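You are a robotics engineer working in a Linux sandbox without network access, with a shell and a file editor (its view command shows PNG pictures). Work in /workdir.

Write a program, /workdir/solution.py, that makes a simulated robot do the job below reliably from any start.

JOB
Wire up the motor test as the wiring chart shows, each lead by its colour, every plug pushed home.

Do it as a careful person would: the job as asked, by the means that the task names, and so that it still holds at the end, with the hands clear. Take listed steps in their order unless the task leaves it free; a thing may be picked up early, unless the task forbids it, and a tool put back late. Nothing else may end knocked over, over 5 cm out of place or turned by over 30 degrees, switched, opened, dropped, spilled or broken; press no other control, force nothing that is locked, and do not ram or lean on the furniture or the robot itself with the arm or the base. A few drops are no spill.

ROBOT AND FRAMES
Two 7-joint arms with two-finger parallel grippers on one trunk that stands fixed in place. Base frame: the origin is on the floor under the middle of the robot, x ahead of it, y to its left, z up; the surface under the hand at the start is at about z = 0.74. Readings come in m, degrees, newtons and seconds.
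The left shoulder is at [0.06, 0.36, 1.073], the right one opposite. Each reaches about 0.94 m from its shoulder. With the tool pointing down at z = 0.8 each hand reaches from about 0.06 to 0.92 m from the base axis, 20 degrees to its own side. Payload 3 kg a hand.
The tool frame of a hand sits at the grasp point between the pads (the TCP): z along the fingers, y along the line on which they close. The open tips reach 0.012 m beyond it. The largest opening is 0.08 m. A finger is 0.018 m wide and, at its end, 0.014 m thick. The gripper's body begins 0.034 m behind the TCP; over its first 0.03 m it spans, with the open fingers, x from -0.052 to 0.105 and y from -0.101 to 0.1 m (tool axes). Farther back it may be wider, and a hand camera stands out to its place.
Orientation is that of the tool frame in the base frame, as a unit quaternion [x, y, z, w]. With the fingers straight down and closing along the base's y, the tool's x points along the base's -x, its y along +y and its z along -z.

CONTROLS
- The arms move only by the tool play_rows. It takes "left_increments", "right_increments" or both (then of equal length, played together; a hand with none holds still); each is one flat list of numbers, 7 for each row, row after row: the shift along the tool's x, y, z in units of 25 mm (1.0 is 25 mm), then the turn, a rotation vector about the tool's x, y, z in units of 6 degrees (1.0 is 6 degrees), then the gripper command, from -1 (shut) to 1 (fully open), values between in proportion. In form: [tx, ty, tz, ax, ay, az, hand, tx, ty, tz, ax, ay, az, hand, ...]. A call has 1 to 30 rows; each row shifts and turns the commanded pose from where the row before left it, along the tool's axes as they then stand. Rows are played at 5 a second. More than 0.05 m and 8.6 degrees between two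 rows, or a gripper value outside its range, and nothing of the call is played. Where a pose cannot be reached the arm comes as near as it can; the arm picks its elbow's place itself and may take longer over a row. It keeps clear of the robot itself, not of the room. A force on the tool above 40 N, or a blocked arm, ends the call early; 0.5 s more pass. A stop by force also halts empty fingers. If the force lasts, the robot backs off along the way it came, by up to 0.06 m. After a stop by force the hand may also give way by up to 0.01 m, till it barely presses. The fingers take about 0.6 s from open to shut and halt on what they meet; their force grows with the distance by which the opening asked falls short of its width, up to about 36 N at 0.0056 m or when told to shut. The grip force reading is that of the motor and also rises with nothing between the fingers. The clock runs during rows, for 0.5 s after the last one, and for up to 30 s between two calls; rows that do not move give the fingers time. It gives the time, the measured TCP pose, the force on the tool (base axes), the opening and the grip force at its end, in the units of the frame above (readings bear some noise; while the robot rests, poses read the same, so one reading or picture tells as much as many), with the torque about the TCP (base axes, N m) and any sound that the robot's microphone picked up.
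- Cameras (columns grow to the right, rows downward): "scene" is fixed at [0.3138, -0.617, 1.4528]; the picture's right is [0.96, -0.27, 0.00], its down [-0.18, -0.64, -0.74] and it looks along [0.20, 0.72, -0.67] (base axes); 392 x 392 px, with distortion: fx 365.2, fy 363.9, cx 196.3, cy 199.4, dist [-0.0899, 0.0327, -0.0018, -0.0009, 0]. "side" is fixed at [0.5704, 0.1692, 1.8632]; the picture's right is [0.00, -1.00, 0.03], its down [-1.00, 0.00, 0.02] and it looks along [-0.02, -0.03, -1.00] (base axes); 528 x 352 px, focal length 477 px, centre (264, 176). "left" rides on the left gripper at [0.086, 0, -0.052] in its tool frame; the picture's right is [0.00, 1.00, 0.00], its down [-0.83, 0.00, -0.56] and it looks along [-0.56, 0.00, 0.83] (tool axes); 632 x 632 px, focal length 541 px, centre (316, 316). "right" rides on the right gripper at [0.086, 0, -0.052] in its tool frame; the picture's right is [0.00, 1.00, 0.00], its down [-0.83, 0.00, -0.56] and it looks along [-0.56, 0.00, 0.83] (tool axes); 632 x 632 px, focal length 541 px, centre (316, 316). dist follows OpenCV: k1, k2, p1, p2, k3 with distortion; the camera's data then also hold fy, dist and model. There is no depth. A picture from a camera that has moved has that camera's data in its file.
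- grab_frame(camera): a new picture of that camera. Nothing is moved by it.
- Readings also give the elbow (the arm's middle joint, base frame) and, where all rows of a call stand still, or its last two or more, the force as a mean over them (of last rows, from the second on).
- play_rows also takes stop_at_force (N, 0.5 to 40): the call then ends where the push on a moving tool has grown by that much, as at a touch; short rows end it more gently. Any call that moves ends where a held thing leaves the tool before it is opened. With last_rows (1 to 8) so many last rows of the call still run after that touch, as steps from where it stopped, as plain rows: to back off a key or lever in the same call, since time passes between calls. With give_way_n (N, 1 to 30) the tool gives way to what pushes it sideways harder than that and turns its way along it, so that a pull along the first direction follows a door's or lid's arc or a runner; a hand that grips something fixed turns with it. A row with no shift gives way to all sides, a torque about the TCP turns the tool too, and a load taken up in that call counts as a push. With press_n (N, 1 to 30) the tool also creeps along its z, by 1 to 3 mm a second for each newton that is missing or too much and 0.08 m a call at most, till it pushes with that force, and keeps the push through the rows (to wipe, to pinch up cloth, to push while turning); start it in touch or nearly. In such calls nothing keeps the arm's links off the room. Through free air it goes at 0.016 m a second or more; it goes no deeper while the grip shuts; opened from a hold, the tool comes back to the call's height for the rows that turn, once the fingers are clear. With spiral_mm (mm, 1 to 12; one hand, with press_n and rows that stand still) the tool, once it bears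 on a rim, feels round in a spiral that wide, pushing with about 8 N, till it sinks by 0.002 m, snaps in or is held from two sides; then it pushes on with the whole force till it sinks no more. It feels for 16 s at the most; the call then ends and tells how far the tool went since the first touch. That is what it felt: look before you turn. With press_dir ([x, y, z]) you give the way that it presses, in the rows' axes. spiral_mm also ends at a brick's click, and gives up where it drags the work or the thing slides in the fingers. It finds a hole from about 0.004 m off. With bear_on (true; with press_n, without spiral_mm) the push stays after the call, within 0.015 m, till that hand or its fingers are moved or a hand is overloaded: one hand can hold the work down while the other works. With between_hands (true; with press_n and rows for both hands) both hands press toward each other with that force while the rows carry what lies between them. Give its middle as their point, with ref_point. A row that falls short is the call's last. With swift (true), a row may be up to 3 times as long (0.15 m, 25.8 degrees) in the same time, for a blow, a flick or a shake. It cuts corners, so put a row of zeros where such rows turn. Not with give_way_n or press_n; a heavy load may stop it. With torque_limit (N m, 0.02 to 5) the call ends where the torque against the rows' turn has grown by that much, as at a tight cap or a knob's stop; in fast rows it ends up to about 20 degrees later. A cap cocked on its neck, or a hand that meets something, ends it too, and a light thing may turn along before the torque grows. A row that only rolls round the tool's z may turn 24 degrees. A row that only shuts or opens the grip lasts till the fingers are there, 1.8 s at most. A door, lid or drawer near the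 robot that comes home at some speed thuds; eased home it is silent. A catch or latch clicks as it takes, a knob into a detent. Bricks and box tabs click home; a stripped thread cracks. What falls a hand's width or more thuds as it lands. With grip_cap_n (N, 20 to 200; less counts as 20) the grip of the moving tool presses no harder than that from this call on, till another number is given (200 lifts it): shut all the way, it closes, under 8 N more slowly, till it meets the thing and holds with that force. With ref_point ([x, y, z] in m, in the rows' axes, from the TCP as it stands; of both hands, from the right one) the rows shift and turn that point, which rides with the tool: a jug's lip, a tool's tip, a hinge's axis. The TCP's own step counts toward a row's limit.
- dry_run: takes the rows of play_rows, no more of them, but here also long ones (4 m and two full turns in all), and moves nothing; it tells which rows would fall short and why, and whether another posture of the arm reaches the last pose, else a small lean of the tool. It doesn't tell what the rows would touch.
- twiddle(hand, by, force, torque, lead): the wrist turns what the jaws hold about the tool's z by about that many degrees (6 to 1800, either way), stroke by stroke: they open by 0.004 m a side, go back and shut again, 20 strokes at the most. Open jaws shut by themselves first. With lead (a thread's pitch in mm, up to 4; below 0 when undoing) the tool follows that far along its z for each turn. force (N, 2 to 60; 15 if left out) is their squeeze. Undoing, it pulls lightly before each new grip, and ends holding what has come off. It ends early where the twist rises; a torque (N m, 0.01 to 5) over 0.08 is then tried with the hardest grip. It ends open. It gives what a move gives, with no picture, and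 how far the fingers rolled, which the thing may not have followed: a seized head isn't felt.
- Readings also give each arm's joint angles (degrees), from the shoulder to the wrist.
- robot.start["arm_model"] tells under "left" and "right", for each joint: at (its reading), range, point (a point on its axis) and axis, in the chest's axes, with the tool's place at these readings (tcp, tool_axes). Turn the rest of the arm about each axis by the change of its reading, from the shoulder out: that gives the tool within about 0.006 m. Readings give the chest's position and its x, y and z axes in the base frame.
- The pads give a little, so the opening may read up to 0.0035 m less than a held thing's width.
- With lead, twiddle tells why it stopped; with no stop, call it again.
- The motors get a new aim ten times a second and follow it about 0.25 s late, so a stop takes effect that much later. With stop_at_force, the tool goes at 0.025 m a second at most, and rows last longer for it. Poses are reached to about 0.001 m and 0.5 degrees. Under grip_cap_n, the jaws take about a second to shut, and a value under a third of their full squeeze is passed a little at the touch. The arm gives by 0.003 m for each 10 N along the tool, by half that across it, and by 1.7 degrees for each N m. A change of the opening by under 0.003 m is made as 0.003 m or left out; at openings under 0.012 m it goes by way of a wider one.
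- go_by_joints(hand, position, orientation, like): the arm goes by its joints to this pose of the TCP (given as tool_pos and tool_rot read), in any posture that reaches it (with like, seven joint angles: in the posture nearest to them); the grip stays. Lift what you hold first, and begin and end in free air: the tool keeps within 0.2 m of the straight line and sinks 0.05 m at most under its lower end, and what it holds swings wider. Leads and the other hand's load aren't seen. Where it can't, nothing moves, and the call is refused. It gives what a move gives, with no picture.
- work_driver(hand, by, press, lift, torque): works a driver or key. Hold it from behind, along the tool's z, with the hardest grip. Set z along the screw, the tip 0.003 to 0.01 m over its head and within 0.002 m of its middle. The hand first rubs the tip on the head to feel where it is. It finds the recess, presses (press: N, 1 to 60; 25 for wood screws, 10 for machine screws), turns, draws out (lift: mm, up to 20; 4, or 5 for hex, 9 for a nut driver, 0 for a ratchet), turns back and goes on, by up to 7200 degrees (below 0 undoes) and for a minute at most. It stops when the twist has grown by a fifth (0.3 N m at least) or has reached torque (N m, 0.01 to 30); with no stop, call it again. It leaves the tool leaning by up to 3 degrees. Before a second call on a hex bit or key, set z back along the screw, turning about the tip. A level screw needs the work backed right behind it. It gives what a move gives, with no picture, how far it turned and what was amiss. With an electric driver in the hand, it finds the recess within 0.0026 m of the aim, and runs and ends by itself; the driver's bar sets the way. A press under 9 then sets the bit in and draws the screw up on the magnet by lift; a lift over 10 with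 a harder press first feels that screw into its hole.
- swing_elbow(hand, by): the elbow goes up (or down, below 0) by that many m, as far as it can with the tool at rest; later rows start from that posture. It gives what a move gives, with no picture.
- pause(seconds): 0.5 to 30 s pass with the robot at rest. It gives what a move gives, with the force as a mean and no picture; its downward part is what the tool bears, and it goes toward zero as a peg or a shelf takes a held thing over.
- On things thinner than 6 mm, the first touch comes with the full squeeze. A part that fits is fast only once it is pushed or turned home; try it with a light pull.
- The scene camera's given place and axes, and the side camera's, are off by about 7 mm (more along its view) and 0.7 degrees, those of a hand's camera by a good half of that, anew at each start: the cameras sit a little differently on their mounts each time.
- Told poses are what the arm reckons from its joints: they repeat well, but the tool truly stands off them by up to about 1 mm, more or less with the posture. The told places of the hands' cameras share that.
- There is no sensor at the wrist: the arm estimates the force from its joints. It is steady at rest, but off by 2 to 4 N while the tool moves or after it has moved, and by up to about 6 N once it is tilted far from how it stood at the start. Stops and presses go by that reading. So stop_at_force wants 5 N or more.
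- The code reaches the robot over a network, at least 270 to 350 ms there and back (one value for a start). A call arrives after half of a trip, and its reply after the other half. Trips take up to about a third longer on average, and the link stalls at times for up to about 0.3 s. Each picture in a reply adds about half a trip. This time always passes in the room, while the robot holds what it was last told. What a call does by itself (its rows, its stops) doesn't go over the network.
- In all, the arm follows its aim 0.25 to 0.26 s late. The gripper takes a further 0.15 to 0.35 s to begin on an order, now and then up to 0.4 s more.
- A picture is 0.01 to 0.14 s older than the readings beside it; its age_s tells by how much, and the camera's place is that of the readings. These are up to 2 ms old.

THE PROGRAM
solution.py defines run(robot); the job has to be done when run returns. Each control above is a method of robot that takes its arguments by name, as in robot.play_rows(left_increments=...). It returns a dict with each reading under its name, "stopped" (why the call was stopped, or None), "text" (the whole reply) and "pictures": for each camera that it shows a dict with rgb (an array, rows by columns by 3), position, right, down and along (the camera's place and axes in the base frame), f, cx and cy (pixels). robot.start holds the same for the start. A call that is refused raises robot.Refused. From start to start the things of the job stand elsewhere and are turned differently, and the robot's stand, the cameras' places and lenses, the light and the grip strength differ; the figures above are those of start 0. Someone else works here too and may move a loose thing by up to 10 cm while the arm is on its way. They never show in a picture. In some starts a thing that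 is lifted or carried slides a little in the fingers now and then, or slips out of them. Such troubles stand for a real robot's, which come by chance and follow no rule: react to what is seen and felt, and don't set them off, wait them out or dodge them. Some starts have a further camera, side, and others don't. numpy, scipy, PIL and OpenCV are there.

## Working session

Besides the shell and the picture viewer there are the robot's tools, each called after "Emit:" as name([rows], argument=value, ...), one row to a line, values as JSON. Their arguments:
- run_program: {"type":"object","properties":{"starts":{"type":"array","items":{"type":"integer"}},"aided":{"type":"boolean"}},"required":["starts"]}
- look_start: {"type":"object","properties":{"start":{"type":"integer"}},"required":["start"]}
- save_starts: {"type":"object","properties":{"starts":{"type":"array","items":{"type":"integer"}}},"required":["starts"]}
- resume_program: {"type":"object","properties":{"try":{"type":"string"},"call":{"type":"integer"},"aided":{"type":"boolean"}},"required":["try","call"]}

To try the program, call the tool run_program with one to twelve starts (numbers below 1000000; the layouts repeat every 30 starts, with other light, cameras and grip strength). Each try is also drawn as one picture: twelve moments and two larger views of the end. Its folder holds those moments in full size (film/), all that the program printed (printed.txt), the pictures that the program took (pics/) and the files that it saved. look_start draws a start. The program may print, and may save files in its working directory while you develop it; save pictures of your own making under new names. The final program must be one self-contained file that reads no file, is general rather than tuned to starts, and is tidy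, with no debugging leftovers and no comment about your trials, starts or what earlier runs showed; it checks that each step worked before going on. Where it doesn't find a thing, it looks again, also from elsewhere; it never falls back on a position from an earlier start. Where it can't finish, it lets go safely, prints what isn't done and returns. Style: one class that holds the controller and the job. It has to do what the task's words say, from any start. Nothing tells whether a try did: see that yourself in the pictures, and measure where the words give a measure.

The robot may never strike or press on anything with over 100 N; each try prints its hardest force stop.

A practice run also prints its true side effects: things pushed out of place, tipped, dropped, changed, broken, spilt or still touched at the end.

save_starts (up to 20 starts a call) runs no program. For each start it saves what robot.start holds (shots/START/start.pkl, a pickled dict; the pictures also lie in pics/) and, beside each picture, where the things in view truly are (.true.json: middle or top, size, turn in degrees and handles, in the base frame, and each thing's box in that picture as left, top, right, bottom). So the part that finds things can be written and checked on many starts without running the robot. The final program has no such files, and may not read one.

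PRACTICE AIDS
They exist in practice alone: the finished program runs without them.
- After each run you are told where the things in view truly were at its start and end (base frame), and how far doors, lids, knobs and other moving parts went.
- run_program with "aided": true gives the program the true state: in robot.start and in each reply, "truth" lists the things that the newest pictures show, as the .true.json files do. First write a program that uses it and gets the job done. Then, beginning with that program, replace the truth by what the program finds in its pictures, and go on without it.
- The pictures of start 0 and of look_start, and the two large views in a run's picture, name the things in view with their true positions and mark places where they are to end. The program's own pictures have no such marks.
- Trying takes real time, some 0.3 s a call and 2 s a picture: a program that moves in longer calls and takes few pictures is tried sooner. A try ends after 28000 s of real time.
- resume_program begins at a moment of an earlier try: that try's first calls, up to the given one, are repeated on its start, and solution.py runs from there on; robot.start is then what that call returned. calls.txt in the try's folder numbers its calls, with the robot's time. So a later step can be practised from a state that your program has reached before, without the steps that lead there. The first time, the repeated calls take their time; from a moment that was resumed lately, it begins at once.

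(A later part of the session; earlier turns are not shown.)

```bash
cd /workdir; sed -n 1,330p src/d_job.py
```

```text
    # ------------------------------------------------------------------ survey

    def photograph(self, targets):
        """Sends hands to viewpoints and takes a picture with each."""
        if any(self.twists(hand, target) for hand, target in targets.items()):
            self.clear_hands()
        self.move({hand: self.aloft(hand, target) for hand, target in targets.items()})
        return [self.snapshot(hand) for hand in targets]

    def survey(self):
        """Looks over the table and notes where the boxes, the leads and the loose plugs are."""
        shots = []
        for x, ys, tilt in ((0.62, (0.47, -0.36), 22), (0.68, (0.24, -0.1), 22), (0.53, (0.2, -0.14), 3)):
            shots += self.photograph({hand: self.viewpoint(np.array([x, y, LYING]), 0.5, tilt=tilt)
                                      for hand, y in zip(SIDE, ys)})
        if not self.cameras:
            self.cameras = {hand: self.calibrate([s for s in shots if s.hand == hand]) for hand in SIDE}
        self.overview = [self.develop(shot) for shot in shots]
        further = [(0.6, 0.17), (0.74, 0.3), (0.55, 0.33)]
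        while not self.find_boxes(self.overview):
            if not further:
                raise Setback("the boxes were not found")
            x, y = further.pop(0)
            self.overview += map(self.develop, self.photograph(
                {hand: self.viewpoint(np.array([x, y - 0.34 * (hand == "right"), LYING]), 0.46, tilt=12)
                 for hand in SIDE}))
        self.map_table()
        if not self.chart:
            self.consult_chart()

    def consult_chart(self):
        foot = np.mean([self.socket(name) for name in BACK_ROW], 0) + [0.2, 0, 0.07]
        for hand, shift, distance in (("left", 0, 0.52), ("right", 0, 0.52), ("left", 0.06, 0.46),
                                      ("right", -0.06, 0.58)):
            self.visit(hand, self.viewpoint(foot + [0, shift, 0], distance, -12 * SIDE[hand], -12))
            self.chart = self.read_chart(self.look(hand), foot)
            note(self.chart)  #D
            if self.chart:
                return
        raise Setback("the wiring chart could not be read")

    def map_table(self):
        """Notes where the overview shows clutter or no table, and where each lead lies."""
        floor = lattice(np.arange(0.16, 0.92, 0.002), np.arange(-0.62, 0.72, 0.002), TABLE)
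        bare, seen = np.zeros(floor.shape[:2], bool), np.zeros(floor.shape[:2], bool)
        cables = {colour: np.zeros(floor.shape[:2], bool) for colour in LEADS}
        for view in self.overview:
            where = pixels(view, floor)
            shown = sample(view.free * self.off_boxes(view), where) > 0.99
            tones = sample(view.tones, where)
            shares = {colour: sample(self.share(view, colour), where) > 0.3 for colour in LEADS}
            wooden = (np.linalg.norm(tones[..., :2] - WOOD, axis=2) < 0.045) & (tones[..., 2] > -0.5)
            odd = cv2.morphologyEx((shown & ~wooden).astype("u1"), cv2.MORPH_OPEN, np.ones((9, 9))) > 0
            bare |= shown & ~odd
            seen |= shown
            for colour, share in shares.items():
                cables[colour] |= shown & share & ~odd
        self.clutter = floor[::3, ::3][(seen & ~bare)[::3, ::3]]
        self.cables = {colour: floor[lies & bare] for colour, lies in cables.items()}

    # ------------------------------------------------------------------ room for the hands

    def solids(self):
        """The boxes and the seated plugs as (origin, yaw, area, top)."""
        for name, box in self.boxes.items():
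            for top, area in [(BOXES[name]["top"], BOXES[name]["body"])] + BOXES[name]["humps"]:
                yield box.place, box.yaw, area, top
        for name in self.home:
            place = self.socket(name)
            yield place, 0, (-0.007, 0.007, -0.007, 0.007), place[2] + 0.042

    def gap(self, points):
        """Distance from each point to the nearest solid, sideways or down."""
        least = np.full(points.shape[:-1], 1.0)
        for origin, yaw, (x0, x1, y0, y1), top in self.solids():
            x, y, _ = np.moveaxis((points - origin) @ turned(yaw), -1, 0)
            beside = np.hypot(np.maximum(np.maximum(x0 - x, x - x1), 0), np.maximum(np.maximum(y0 - y, y - y1), 0))
            least = np.minimum(least, np.where(beside > 0, np.maximum(beside, points[..., 2] - top),
                                               points[..., 2] - top))
        return least

    @staticmethod
    def hand_points(place, attitude, opening):
        """Points on the underside of a hand: fingers first, then palm, bracket and camera."""
        fingers = [(x, side * (opening / 2 + y), z) for x in (-0.009, 0.009) for side in (-1, 1)
                   for y, z in ((0, 0.012), (0.013, 0.011), (0.018, -0.008), (0.026, -0.025))]
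        palm = [(x, y, z) for y in np.linspace(-0.1, 0.1, 21)
                for x, z in ((-0.012, -0.034), (0.012, -0.034), (-0.024, -0.05), (0.024, -0.05))]
        rest = [(x, y, z) for y in (-0.016, 0, 0.016) for x, z in (
            (-0.052, -0.046), (-0.03, -0.046), (0.09, -0.048), (0.072, -0.06), (0.106, -0.072))]
        return place + np.array(fingers + palm + rest) @ tool_axes(attitude).T

    @staticmethod
    def nearest(points, others):
        """Distance from each point to the nearest of the others, as seen from above."""
        return cKDTree(others[:, :2]).query(points[..., :2])[0] if len(others) else np.ones(points.shape[:-1])

    def plugging_yaw(self, hand, name, anchor):
        """The yaw in which a hand has room at a socket and lets the cable fall clear of the others.

        The cable leaves by the hand's back, which should face the robot and the lead's other end.
        """
        place = self.socket(name) + UP * PROUD
        low, high = self.yaw_range(hand, place)

        def cost(yaw):
            room = self.gap(self.hand_points(place, (yaw, 0, 0), 0.024)[16:]).min()
            away = abs(wrap(yaw - bearing(anchor - place)))
            return (1e4 * max(0.008 - room, 0) + 0.06 * abs(SIDE[hand] * yaw - 60) + 0.3 * abs(wrap(yaw - 180))
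                    + 0.4 * span(anchor, place) * away + 0.5 * max(away - 110, 0))

        return min(SIDE[hand] * np.arange(max(low + 15, -200), high - 5, 5), key=cost)

    @staticmethod
    def turning_place(hand, wish):
        """The place nearest to the wish in which both wrists can do their part in turning a plug."""
        x = np.clip(wish[0], 0.44, 0.55)
        return np.array([x, SIDE[hand] * np.clip(SIDE[hand] * wish[1], 0.4 - 0.62 * x, 0.28), TURNING_HEIGHT])

    def free_spot(self, hand, colour, anchor, sockets):
        """Open table within the cable's reach of the anchor, from where a hand can serve a socket."""
        spots = lattice(np.arange(0.3, 0.76, 0.02), np.arange(-0.42, 0.48, 0.02), LYING).reshape(-1, 3)
        lying = [points for other, points in self.cables.items() if other != colour]
        room = np.minimum(self.gap(spots * [1, 1, 0]), self.nearest(spots, self.clutter) + 0.04)
        apart = self.nearest(spots, np.concatenate(lying + [np.zeros((0, 3))]))
        takers = [h for h in SIDE if any(self.reaches(h, self.socket(name)) for name in sockets)]

        def cost(k):
            spot, length = spots[k], span(spots[k], anchor)
            served = any(self.reaches(h, spot - [0.03, 0, 0], bearing(anchor - spot)) for h in takers)
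            turning = self.turning_place(hand, spot + 0.17 * heading(bearing(anchor - spot)))
            return (100 * max(0.11 - room[k], 0) + 200 * max(0.07 - room[k], 0) + 60 * max(0.06 - apart[k], 0)
                    + 200 * max(length - 0.32, 0) + 5 * abs(length - 0.24) + 50 * max(0.34 - spot[0], 0)
                    + 200 * max(span(spot, turning) - 0.23, 0) + 20 * (not served)
                    + 200 * max(abs(span(spot, self.shoulder(hand)) - 0.49) - 0.15, 0))

        best = min(range(len(spots)), key=cost)
        note("spot", spots[best], "cost %.1f room %.3f apart %.3f anchor %.3f" % (cost(best), room[best], apart[best], span(spots[best], anchor)))  #D
        return spots[best]

    # ------------------------------------------------------------------ picking up

    def open_sockets(self, colour):
        return [name for name in self.chart[colour] if name not in self.home]

    def anchor(self, colour):
        """Where the other end of a lead is: in its socket, or where it was laid."""
        seated = [name for name in self.chart[colour] if name in self.home]
        return self.socket(seated[0]) if seated else self.laid.get(colour)

    def sight_plugs(self, views, colour):
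        """The loose plugs of a colour that the views show, each once."""
        plugs = []
        for view in views:
            for plug in self.find_plugs(view, colour):
                plug.view = view
                plugs.append(plug)
        kept = []
        for plug in sorted(plugs, key=lambda p: -p.score):
            if (plug.score > 0.4 and any(self.reaches(hand, plug.front) for hand in SIDE)
                    and all(span(self.middle(plug), self.middle(other)) > 0.02 for other in kept)):
                kept.append(plug)
        return kept[:len(self.open_sockets(colour))]

    @staticmethod
    def middle(plug):
        return plug.front - plug.axis * BARREL / 2

    def hindrance(self, plug, slide):
        """How much of other leads lies on a plug, or bulks beside it, where the pads would take it."""
        view, frame = plug.view, turned(bearing(plug.axis))
        xs = np.linspace(-0.01, 0.01, 15) + slide
        others = np.max([self.share(view, colour) for colour in LEADS if colour != plug.colour], 0)

        def seen(image, ys, lift):
            return sample(image, pixels(view, self.middle(plug) + lattice(xs, ys, lift) @ frame.T))

        across = seen(others, np.linspace(-0.004, 0.004, 7), 0.004).mean()
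        anything = np.maximum(others, self.share(view, plug.colour))
        beside = max(seen(anything, side * np.linspace(0.009, 0.024, 11), 0).mean() for side in (-1, 1))
        return 60 * max(across - 0.02, 0) + 3 * beside + 30 * max(beside - 0.3, 0)

    def grasps(self, plug, hands=SIDE):
        """Ways to take a plug, each with a cost; a flipped grasp only serves to lay it elsewhere."""
        sockets, ways = self.open_sockets(plug.colour), []
        for slide in (0, -0.004):
            hindrance = self.hindrance(plug, slide) - 200 * slide
            for hand, flip, skew, roll in product(hands, (0, 180), (0, -12, 12, -24, 24), (0, -3, 3, -6, 6)):
                attitude = np.array([self.wrist_yaw(hand, bearing(-plug.axis) + flip + skew), roll, 0])
                place = self.middle(plug) + plug.axis * slide - tool_axes(attitude)[:, 2] * BITE
                if not self.reaches(hand, place, attitude[0]):
                    continue
                opening = 0.02 + 0.0004 * abs(skew)
                points = self.hand_points(place, attitude, opening)
                gaps = self.gap(points)
                room = min(gaps[:16].min() - 0.001, gaps[16:].min())
                if room < -0.001:
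                    continue
                stretch = min(span(self.socket(name), self.shoulder(hand)) for name in sockets)
                direct = not flip and stretch < REACH
                cost = (hindrance + abs(skew) / 12 + abs(roll) / 4 + 1500 * max(0.004 - room, 0) + 8 * (not direct)
                        + 5 * (1 - plug.score) + 2 * span(place, self.shoulder(hand))
                        + 100 * direct * max(stretch - 0.73, 0) + 100 * max(-0.25 - SIDE[hand] * place[1], 0)
                        + min(0.3 * (self.nearest(points, self.clutter) < 0.008).sum(), 5)
                        + sum(6 for miss in self.misses if span(miss.place, place) < 0.012)
                        + sum(6 for miss in self.misses if span(miss.place, place) < 0.012
                              and np.abs(miss.attitude - attitude).max() < 10))
                ways.append(Thing(hand=hand, plug=plug, place=place, attitude=attitude, opening=opening,
                                  direct=direct, cost=cost))
        return ways

    def best_grasp(self, plugs, hands=SIDE):
        return min((way for plug in plugs for way in self.grasps(plug, hands)), key=lambda way: way.cost, default=None)

    def search(self, colour):
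        """Looks over the table, first where the lead is expected, till a plug can be taken."""
        expected = self.laid.get(colour)
        spots = [(0.45, 0.22), (0.45, -0.12), (0.66, 0.42), (0.66, -0.32), (0.7, 0.05), (0.4, 0.5), (0.4, -0.4)]
        if expected is not None:
            spots = [expected[:2] + [0.04, 0]] + sorted(spots, key=lambda spot: span(spot, expected))
        for spot in spots:
            hand = min(SIDE, key=lambda h: (SIDE[h] * spot[1] < -0.2, min(
                span(self.socket(name), self.shoulder(h)) for name in self.open_sockets(colour))))
            self.visit(hand, self.viewpoint(np.array([*spot, LYING]), 0.4, tilt=15))
            grasp = self.best_grasp(self.sight_plugs([self.look(hand)], colour))
            if grasp:
                return grasp
        raise Setback(f"no {colour} plug could be found and taken")

    def approach(self, colour):
        """Brings a hand over a loose plug of this colour and gives the grasp, as seen from there."""
        seen = [] if colour in self.laid else self.sight_plugs(self.overview, colour)
        grasp = self.best_grasp(seen) or self.search(colour)
        for _ in range(5):
            hand = grasp.hand
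            hover = goal(grasp.place + UP * 0.1, (grasp.attitude[0], 0, 0), grasp.opening)
            if not self.visit(hand, hover):
                self.misses.append(grasp)
                raise Setback(f"the hand did not get over the {colour} plug")
            grasp = self.best_grasp(self.sight_plugs([self.look(hand)], colour))
            if grasp is None:
                grasp = self.search(colour)
            elif (grasp.hand == hand and span(grasp.place, hover.place) < 0.05
                  and abs(grasp.attitude[0] - hover.attitude[0]) < 50):
                return grasp
        raise Setback(f"the {colour} plug did not stay in sight")

    def creep(self, hand, target):
        """Moves gently to a goal; tells whether nothing was in the way."""
        for _ in range(2):
            self.move({hand: [goal(target.place, target.attitude, step=0.005)]}, stop_at_force=10)
            if np.linalg.norm(self.place(hand) - target.place) < 0.0025:
                return True
        return False

    def take(self, grasp, run_up):
        """Comes down this far ahead of the grasp and slides to it, which shoves aside what lies close."""
        hand, landing = grasp.hand, grasp.place + run_up * grasp.plug.axis
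        points = self.hand_points(landing, grasp.attitude, grasp.opening)
        if run_up and (self.gap(points).min() < 0.001 or self.nearest(points[:16], self.clutter).min() < 0.01):
            return False
        height = 0.07 if self.nearest(grasp.place, self.clutter) < 0.13 else 0.035
        back = [goal(self.place(hand) + UP * 0.02, self.attitude(hand), step=0.02)] if run_up else []
        self.must_move({hand: back + [goal(landing + UP * height, grasp.attitude, grasp.opening)]})
        if not self.creep(hand, goal(landing, grasp.attitude)) or (run_up and not self.creep(hand, grasp)):
            return False
        if 0.008 < self.set_fingers(hand, 0) < 0.0128:
            return True
        self.set_fingers(hand, grasp.opening)
        return False

    def pick(self, colour):
        """Lifts a loose plug of this colour off the table and gives the grasp."""
        grasp = self.approach(colour)
        hand = grasp.hand
        note("grasp", colour, hand, grasp.place, grasp.attitude.round(), "cost %.1f score %.2f" % (grasp.cost, grasp.plug.score), self.middle(grasp.plug), round(bearing(grasp.plug.axis)), "TRUE", true_plugs(colour))  #D
        if not any(self.take(grasp, run_up) for run_up in (0, 0.042, -0.035)):
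            self.misses.append(grasp)
            raise Setback(f"the fingers did not close on the {colour} plug alone")
        axes, way = self.axes(hand), np.sign(grasp.plug.axis @ self.axes(hand)[:, 0])
        middle = (self.middle(grasp.plug) - self.place(hand)) @ axes * [1, 0, 1]
        self.held[hand] = Thing(colour=colour, axis=np.array([way, 0, 0]), front=middle + [way * BARREL / 2, 0, 0])
        top = grasp.place - 0.04 * grasp.plug.axis
        if len(self.open_sockets(colour)) == 1:
            anchor = self.anchor(colour)
            top = grasp.place + unit(anchor - grasp.place) * max(span(anchor, grasp.place) - 0.24, 0)
        top[2] = 0.97
        self.carry(hand, [goal(grasp.place + UP * 0.03, grasp.attitude, step=0.015),
                          goal(top, (grasp.attitude[0], 0, 0), step=0.03)])
        easy = goal(top, (35 * SIDE[hand], 0, 0))
        if self.twists(hand, easy):
            self.swing_to(hand, easy)
        return grasp

    def carry(self, hand, goals, others=None):
        """Moves a held plug and makes sure that it came along."""
        arrived = self.move({hand: goals, **(others or {})})
        if self.width(hand) < 0.007:
            raise Setback(f"the {self.held.pop(hand).colour} plug slipped out of the fingers")
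        if not arrived:
            raise Setback("an arm did not get where it was sent")

    def lay_out(self, hand, socket, later):
        """Peels a lead off the table and lands its free plug on open table near the first socket."""
        colour, start, shoulder = self.held[hand].colour, self.place(hand), self.shoulder(hand)
        spot = self.free_spot(hand, colour, socket, later)

        def above(point, height):
            way = heading(bearing(point - shoulder))
            reach = np.clip(span(point, shoulder) - 0.05, 0.28, 0.66 - 0.9 * max(height - 1.24, 0))
            return goal([*(shoulder + way * reach)[:2], height], (20 * SIDE[hand], 0, 0), step=0.035)

        self.cables.pop(colour, None)
        self.laid[colour] = spot
        self.carry(hand, [above(start, TABLE + HANG + 0.11), above(spot, TABLE + HANG + 0.11),
                          above(spot, TABLE + HANG + 0.01)])
        return self.turning_place(hand, spot + 0.17 * heading(bearing(socket - spot)))

    def put_down(self, hand):
        """Lays the held plug on open table, its back toward the lead's other end, and lets it go."""
        held = self.held[hand]
        anchor = self.anchor(held.colour)
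        anchor = self.place(hand) if anchor is None else anchor
        spot = self.free_spot(hand, held.colour, anchor, self.open_sockets(held.colour))
        low, high = self.yaw_range(hand, spot)
        yaw = self.wrist_yaw(hand, bearing(anchor - spot) + 180 * (held.axis[0] < -0.5))
        attitude = (SIDE[hand] * np.clip(SIDE[hand] * yaw, low + 10, high - 10), 0, -30 * (held.axis[2] > 0.7))
        sinking = -tool_axes(attitude)[2]
        depth = max(0.012, (held.front + held.axis * PIN) @ sinking + 0.002, held.front @ sinking + RADIUS)
        self.visit(hand, goal([*spot[:2], TABLE + depth + 0.04], attitude))
```

```bash
cd /workdir; sed -n 330,603p src/d_job.py; cat src/z_dev.py; cat build.py; cat dev/ed.py dev/lg.sh
```

```text
        self.visit(hand, goal([*spot[:2], TABLE + depth + 0.04], attitude))
        self.creep(hand, goal([*spot[:2], TABLE + depth + 0.002], attitude))
        self.set_fingers(hand, 0.05)
        del self.held[hand]
        self.laid[held.colour] = spot

    # ------------------------------------------------------------------ turning a plug in the hand

    def held_plug(self, hand):
        held, axes = self.held[hand], self.axes(hand)
        return Thing(colour=held.colour, front=self.place(hand) + axes @ held.front, axis=axes @ held.axis)

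    def sight_held(self, view, plug, leeway):
        """Fits a plug that lies between a hand's fingers; tries other poses where it has slid."""
        side = view.tool_axes[:, 1]
        frame = np.column_stack([plug.axis, side, np.cross(plug.axis, side)])
        fits = []
        for slant, (slide, sag) in product((0, -20, 20), ((0, 0), (0.006, 0), (-0.006, 0), (0, 0.005), (0, -0.005))):
            axis = Rotation.from_rotvec(side * slant, degrees=True).apply(plug.axis)
            guess = Thing(colour=plug.colour, axis=axis,
                          front=self.middle(plug) + axis * (BARREL / 2 + slide) + frame[:, 2] * sag)
            fit = self.fit_plug([view], guess, frame, (*leeway[:3], 8, leeway[4]) if slant else leeway)
            fit.score = 0.4 * fit.sides + 0.6 * fit.face
            fits.append(fit)
            if fits[0].face > 0.55 or fit.score > 0.8:
                break
        best = max(fits, key=lambda fit: fit.score)
        best = best if best.score > 0.75 else fits[0]
        note("held", len(fits), "score %.2f sides %.2f face %.2f" % (best.score, best.sides, best.face), "front", ((best.front - view.tool) @ view.tool_axes * 1000).round(1), "slant %.1f" % np.degrees(np.arctan2(*(best.axis @ view.tool_axes)[::2])), "TRUE", [((np.array(c) - view.tool) @ view.tool_axes * 1000).round(1).tolist() + [y, t] for c, y, t in true_plugs(plug.colour) if span(c, view.tool) < 0.05 and abs(c[2] - view.tool[2]) < 0.04])  #D
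        return best if best.face > 0.45 else plug

    def note_held(self, hand, plug):
        axes = self.axes(hand)
        self.held[hand] = Thing(colour=plug.colour, front=(plug.front - self.place(hand)) @ axes,
                                axis=unit(plug.axis @ axes * [1, 0, 1]))

    def turn_plug(self, hand, where):
        """Has the other hand hold the pin while this one takes the barrel from behind."""
        helper, yaw, held = OTHER[hand], 90 * SIDE[hand], self.held[hand]
        attitude = (yaw, 0, 125 - np.degrees(np.arctan2(held.axis[0], held.axis[2])))

        def at_pin(plug, back):
            tilt = bearing([-plug.axis[2], plug.axis[1] * -SIDE[hand]]) % 360 - 200
            axes = tool_axes((yaw, 0, tilt))
            return goal(plug.front + plug.axis * 0.004 - axes[:, 2] * (0.012 + back), (yaw, 0, tilt), 0.026,
                        0.045 if back else 0.02)

        wanted = Thing(front=where, axis=tool_axes((yaw, 0, 125))[:, 2])
        self.carry(hand, [goal(where - tool_axes(attitude) @ held.front, attitude, step=0.03)],
                   {helper: [at_pin(wanted, 0.2)]})
        for _ in range(3):
            plug = self.sight_held(self.look(hand), self.held_plug(hand), (3, 1, 1.5, 4, 1))
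            self.note_held(hand, plug)
            self.must_move({helper: [at_pin(plug, 0.03), at_pin(plug, 0)]})
            if 0.0012 < self.set_fingers(helper, 0) < 0.0045:
                break
            self.set_fingers(helper, 0.026)
            self.move({helper: [at_pin(plug, 0.12)]})
        else:
            raise Setback(f"the pin of the {plug.colour} plug was missed")
        try:
            self.set_fingers(hand, 0.03)
            behind = (yaw, 0, bearing([-plug.axis[2], plug.axis[1] * -SIDE[hand]]) % 360)
            self.must_move({hand: [goal(plug.front - plug.axis * PROUD, behind)]})
            plug = self.sight_held(self.look(hand), plug, (2, 1.5, 1.5, 0.2, 2))
            self.note_held(hand, plug)
            if np.abs(self.held[hand].front - [0, 0, PROUD]).max() > 0.0015:
                self.must_move({hand: [goal(plug.front - plug.axis * PROUD, behind)]})
                self.note_held(hand, plug)
        finally:
            width = self.set_fingers(hand, 0)
            self.set_fingers(helper, 0.026)
            self.move({helper: [at_pin(plug, 0.06)]})
        if not 0.009 < width < 0.0128:
            raise Setback(f"the {plug.colour} plug was not taken over")
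        self.carry(hand, [goal(self.place(hand), (yaw / 2, 0, 0))], {helper: [self.parking(helper)]})

    # ------------------------------------------------------------------ plugging in

    def over(self, hand, hole, height, yaw, step=0.045):
        """The goal in which the held plug stands upright with its tip this high over the hole."""
        held = self.held[hand]
        attitude = (yaw, 0, -np.degrees(np.arctan2(held.axis[0], held.axis[2])))
        return goal(hole + UP * height - tool_axes(attitude) @ (held.front + held.axis * PIN), attitude, step=step)

    def aim(self, hand, hole, reach):
        """Sights the held plug and the socket in one picture; gives the hole and the view."""
        view = self.look(hand)
        self.note_held(hand, self.sight_held(view, self.held_plug(hand), (1.2, 1, 1, 0.2, 1)))
        found, clearness = self.find_ring(view, hole, reach)
        note("ring", ((found - hole) * 1000).round(1), "%.2f" % clearness)  #D
        return (found if clearness > 0.08 else None), view

    def inspect_socket(self, hand, name, yaw):
        """Brings the held plug over a socket and clears that of cables; gives the place of its hole."""
        hole, rise = self.socket(name), []
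        high = self.over(hand, hole, 0.97 - PROUD - PIN - hole[2], yaw)
        if self.twists(hand, high):
            self.swing_to(hand, high)
        for length in (0.014, 0.02, 0.026, None):
            self.carry(hand, rise + [self.over(hand, hole, 0.065, yaw, 0.03)])
            found, view = self.aim(hand, hole, 0.014)
            if found is None:
                raise Moved(f"the socket {name} was not where it had been")
            hole = found
            way = self.cable_over(view, hole, set(self.laid) - {self.held[hand].colour})
            if way is None or length is None:
                return hole
            rise = self.sweep(hand, hole, yaw, way, length)

    def sweep(self, hand, hole, yaw, way, length):
        """Pushes a cable off a socket with the held plug's pin; gives the goals that lift it again."""
        def room(way):
            end = self.over(hand, hole + way * length, 0, yaw)
            return self.gap(self.hand_points(end.place, end.attitude, 0.012)).min()

        way = way if room(way) > min(0.002, room(-way)) else -way
        start, end = hole - way * 0.011, hole + way * length
        note("sweep", way, length, room(way))  #D
        self.carry(hand, [self.over(hand, start, 0.04, yaw, 0.03), self.over(hand, start, 0.012, yaw, 0.02)])
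        self.move({hand: [self.over(hand, start, 0.0005, yaw, 0.004), self.over(hand, end, 0.0005, yaw, 0.004)]},
                  stop_at_force=8)
        return [self.over(hand, end - way * 0.003, 0.01, yaw, 0.005), self.over(hand, end, 0.04, yaw, 0.03)]

    def insert(self, hand, name):
        colour = self.held[hand].colour
        yaw = self.plugging_yaw(hand, name, self.anchor(colour))
        note("insert", name, hand, "yaw", yaw)  #D
        hole = self.inspect_socket(hand, name, yaw)
        self.carry(hand, [self.over(hand, hole, 0.012, yaw, 0.02)])
        closer, view = self.aim(hand, hole, 0.004)
        hole = hole if closer is None else closer
        self.boxes[name.split()[0]].place += hole - self.socket(name)
        for mouth in self.feel_for(hand, hole, yaw, view):
            if self.press(hand, 26):
                break
            if self.tip(hand)[2] < mouth[2] - 0.0065:
                if not self.ease_home(hand, mouth, yaw):
                    self.stuck.add(name)
                break
        else:
            raise Setback(f"the {colour} plug did not find the socket {name}")
        note("home", name, name not in self.stuck, ((self.tip(hand) - hole) @ tool_axes((yaw, 0, 0)) * 1000).round(1))  #D
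        self.home[name] = colour
        del self.held[hand]
        self.set_fingers(hand, 0.024)
        self.move({hand: [goal(self.place(hand) + UP * 0.03, self.attitude(hand), step=0.015),
                          goal([*self.place(hand)[:2], 0.99], self.attitude(hand))]})

    def tip(self, hand):
        plug = self.held_plug(hand)
        return plug.front + plug.axis * PIN

    def feel_for(self, hand, hole, yaw, view):
        """Pecks round a hole with the pin; yields the place of its mouth whenever the pin sinks in.

        The picture tells the tip's place only along a slanting line of sight, so the height of a
        touch beside the hole also tells how far beside it was.
        """
        sight = self.tip(hand) - view.place
        slant = sight * [1, 1, 0] / -sight[2]
        ahead = unit(slant)
        aside = np.cross(UP, ahead)
        touches = []
        for forth, side in ((0, 0), (0, 0), (1.3, 0), (-1.3, 0), (0, 1.4), (0, -1.4), (2.6, 0), (-2.6, 0),
                            (1.3, 1.4), (-1.3, -1.4), (1.3, -1.4), (-1.3, 1.4)):
            late = min(touches, default=0)
            mouth = hole + (forth * ahead + side * aside) / 1000 + 0.7 * late * slant - UP * late
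            for _ in range(2):
                self.carry(hand, [self.over(hand, mouth, 0.003, yaw, 0.005)])
                if span(self.tip(hand), mouth) < 0.0006:
                    break
            stroke = (mouth - UP * 0.0055 - self.tip(hand)) @ self.axes(hand)
            start = self.tip(hand)  #D
            for stroke in (stroke, 0.003 * unit(stroke)):
                ran = self.play({hand: [self.row(hand, stroke / 2)] * 2}, 1)
                depth = mouth[2] - self.tip(hand)[2]
                note("peck", (forth, side), "start", ((start - mouth) * 1000).round(1), "end", ((self.tip(hand) - mouth) * 1000).round(1), "depth %.1f" % ((depth + late) * 1000), "F", self.force(hand))  #D
                if not (ran and 0.0018 < depth < 0.0047):
                    break
            if ran and depth >= 0.0047:
                yield mouth
            touches.append(depth + late)
            self.play({hand: [self.row(hand, 0.013 * UP @ self.axes(hand))]})
            if min(touches) < -0.005:
                return

    def press(self, hand, push):
        """Pushes the held plug down and takes the load off again; tells whether it snapped home."""
        way = (-UP @ self.axes(hand)).tolist()
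        self.play({hand: [self.row(hand)] * 8}, press_n=push, press_dir=way)
        snapped = "snap" in str(self.state.get("heard"))
        note("press", push, snapped, self.tip(hand), "F", self.force(hand), "w", self.width(hand))  #D
        self.play({hand: [self.row(hand)] * 4}, press_n=4, press_dir=way)
        return snapped

    def ease_home(self, hand, mouth, yaw):
        """Lets a plug that binds in its socket right itself, takes it anew and presses again."""
        for _ in range(3):
            standing = Thing(colour=self.held[hand].colour, axis=-UP,
                             front=np.append(mouth[:2], self.held_plug(hand).front[2]))
            self.set_fingers(hand, 0.018)
            standing = self.sight_held(self.look(hand), standing, (2, 1.5, 1, 2, 2))
            self.move({hand: [goal(standing.front + UP * PROUD, (yaw, 0, 0))]})
            if self.set_fingers(hand, 0) < 0.007:
                raise Setback(f"the {standing.colour} plug fell out of its socket")
            self.note_held(hand, standing)
            if self.press(hand, 30):
                return True
        return False

    # ------------------------------------------------------------------ the job

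    def wire(self, colour):
        """Brings one loose plug of this colour into a socket, or to where the other hand can."""
        sockets = self.open_sockets(colour)
        grasp = self.pick(colour)
        hand = grasp.hand
        name = min(sockets, key=lambda n: (not self.reaches(hand, self.socket(n)),
                                           n in BACK_ROW, span(self.socket(n), self.shoulder(hand))))
        if len(sockets) == 2:
            where = self.lay_out(hand, self.socket(name), [n for n in sockets if n != name or not grasp.direct])
        else:
            where = self.turning_place(hand, self.anchor(colour) + [-0.15, -0.04 * SIDE[hand], 0])
        if grasp.direct:
            self.turn_plug(hand, where)
            self.insert(hand, name)
        else:
            self.put_down(hand)

    def recover(self):
        """Lays down what is held and lifts the hands."""
        for hand in SIDE:
            if hand in self.held and self.width(hand) < 0.007:
                del self.held[hand]
            if hand not in self.held:
                self.opening[hand] = max(self.opening[hand], 0.024)
            self.rise(hand, 0.95)
        for hand in list(self.held):
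            self.put_down(hand)

    def next_lead(self, setbacks):
        """The front sockets come first, as the cables fall toward the robot; a troublesome lead waits."""
        leads = [colour for colour in LEADS if self.open_sockets(colour) and setbacks[colour] < 6]
        return min(leads, default=None, key=lambda colour: (
            setbacks[colour] // 3, len(self.open_sockets(colour)),
            sum(name in BACK_ROW for name in self.chart[colour]), span(*map(self.socket, self.chart[colour]))))

    def work(self):
        setbacks, surveyed = dict.fromkeys([None, *LEADS], 0), False
        for _ in range(40):
            colour = None
            try:
                self.recover()
                if not surveyed:
                    self.survey()
                    surveyed = True
                colour = self.next_lead(setbacks)
                if sum(setbacks.values()) >= DEV_SETBACKS or self.state["clock"] > 1300:  #D
                    break  #D
                if colour is None:
                    break
                note("=====", colour, self.open_sockets(colour))  #D
                self.wire(colour)
            except Setback as setback:
                note("SETBACK", setback)  #D
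                setbacks[colour] += 1
                surveyed = surveyed and not isinstance(setback, Moved)
                if setbacks[None] > 3:
                    break
        self.recover()
        self.photograph({hand: self.viewpoint(np.array([0.56, y, LYING]), 0.48, tilt=5) for hand, y in zip(SIDE, (0.22, -0.12))})  #D
        self.clear_hands()
        print("not plugged:", [name for colour in self.chart for name in self.open_sockets(colour)], self.stuck)
import os, pickle, time, builtins  #D
np.set_printoptions(precision=4, suppress=True, linewidth=250)  #D
_LOG = open("log.txt", "a") if "/runs/" in os.getcwd() else None  #D
_TAPE = [None]  #D
def note(*a):  #D
    t = _TAPE[0]  #D
    s = " ".join(str(x) for x in a).replace("array", "").replace("np.float64", "").replace("np.float32", "")  #D
    builtins.print(("%3d %4.0f " % (t.n, t.clock) if t else "") + s, file=_LOG, flush=True)  #D
class Tape:  #D
    def __init__(s, robot, replay=None, upto=0):  #D
        s.r, s.n, s.clock, s.upto, s.truth = robot, 0, 0, upto, None  #D
        s.Refused = robot.Refused if robot else KeyError  #D
        s.old = []  #D
        if replay:  #D
            f = open(replay + "/tape.pkl", "rb")  #D
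            try:  #D
                while len(s.old) <= upto: s.old.append(pickle.load(f))  #D
            except EOFError: pass  #D
        s.out = open("tape.pkl", "wb") if robot else None  #D
        s.start = s.keep("start", {}, None if replay else robot.start)  #D
        _TAPE[0] = s  #D
    def keep(s, name, kw, reply):  #D
        if reply is None:  #D
            name0, kw, packed = s.old[s.n]  #D
            assert name0 == name, (s.n, name0, name)  #D
            reply = packed if isinstance(packed, str) else dict(packed, pictures={k: dict(p, rgb=cv2.imdecode(p["rgb"], 1)) for k, p in packed.get("pictures", {}).items()})  #D
        else:  #D
            packed = reply if isinstance(reply, str) else dict(reply, pictures={k: dict(p, rgb=cv2.imencode(".png", p["rgb"])[1]) for k, p in (reply.get("pictures") or {}).items()})  #D
        if s.out: pickle.dump((name, kw, packed), s.out); s.out.flush()  #D
        if isinstance(reply, str): raise s.Refused(reply)  #D
        s.clock = reply.get("clock", s.clock) or s.clock; s.truth = reply.get("truth", s.truth)  #D
        return reply  #D
    def __getattr__(s, name):  #D
        def call(**kw):  #D
            s.n += 1  #D
            if s.n <= s.upto and s.n < len(s.old): return s.keep(name, kw, None)  #D
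            if s.r is None: raise SystemExit("end of tape")  #D
            try: reply = getattr(s.r, name)(**kw)  #D
            except s.Refused as e: reply = str(e)  #D
            return s.keep(name, kw, reply)  #D
        return call  #D
def true_plugs(colour):  #D
    t = _TAPE[0]  #D
    return [(x["centre"], x["yaw"] - 90, x["tilt"]) for x in (t and t.truth or []) if x["name"] == colour + " plug"]  #D
DEV_SETBACKS = 3  #D
import sys,glob,re
mode=sys.argv[1] if len(sys.argv)>1 else 'dev'
src=''.join(open(f).read() for f in sorted(glob.glob('/workdir/src/*.py')))
if mode=='final':
    src=''.join(l for l in src.splitlines(True) if not l.rstrip().endswith('#D')).rstrip()+'\n'
else:
    rep='%r, %d'%('/workdir/runs/'+sys.argv[2],int(sys.argv[3])) if len(sys.argv)>3 else 'None'
    src+='\ndef run(robot):\n    try: Wiring(Tape(robot, %s)).%s()\n    except Exception:\n        import traceback; note(traceback.format_exc()); raise\n'%(rep,'survey' if mode=='survey' else 'work')
open('/workdir/dev/sol.py','w').write(src)
if mode!='lib': open('/workdir/solution.py','w').write(src)
compile(src,'s','exec'); print(len(src.splitlines()),'lines')
def sub(f, old, new, cnt=1):
    s=open(f).read(); assert s.count(old)>=1, old; open(f,'w').write(s.replace(old,new,cnt))
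def between(f, a, b, new):
    s=open(f).read(); i=s.index(a); j=s.index(b,i) if b else len(s); open(f,'w').write(s[:i]+new+s[j:])
A='/workdir/src/a_head.py'; B='/workdir/src/b_motion.py'; D='/workdir/src/d_job.py'; C='/workdir/src/c_vision.py'; Z='/workdir/src/z_dev.py'
#!/bin/bash
# usage: lg.sh run from to [pattern to drop]
awk -v a=$2 -v b=$3 '$1+0>=a && $1+0<=b' /workdir/runs/$1/log.txt | grep -v "${4:- box \|dots\|chart\|{.bla}" | cut -c1-${5:-190}
```

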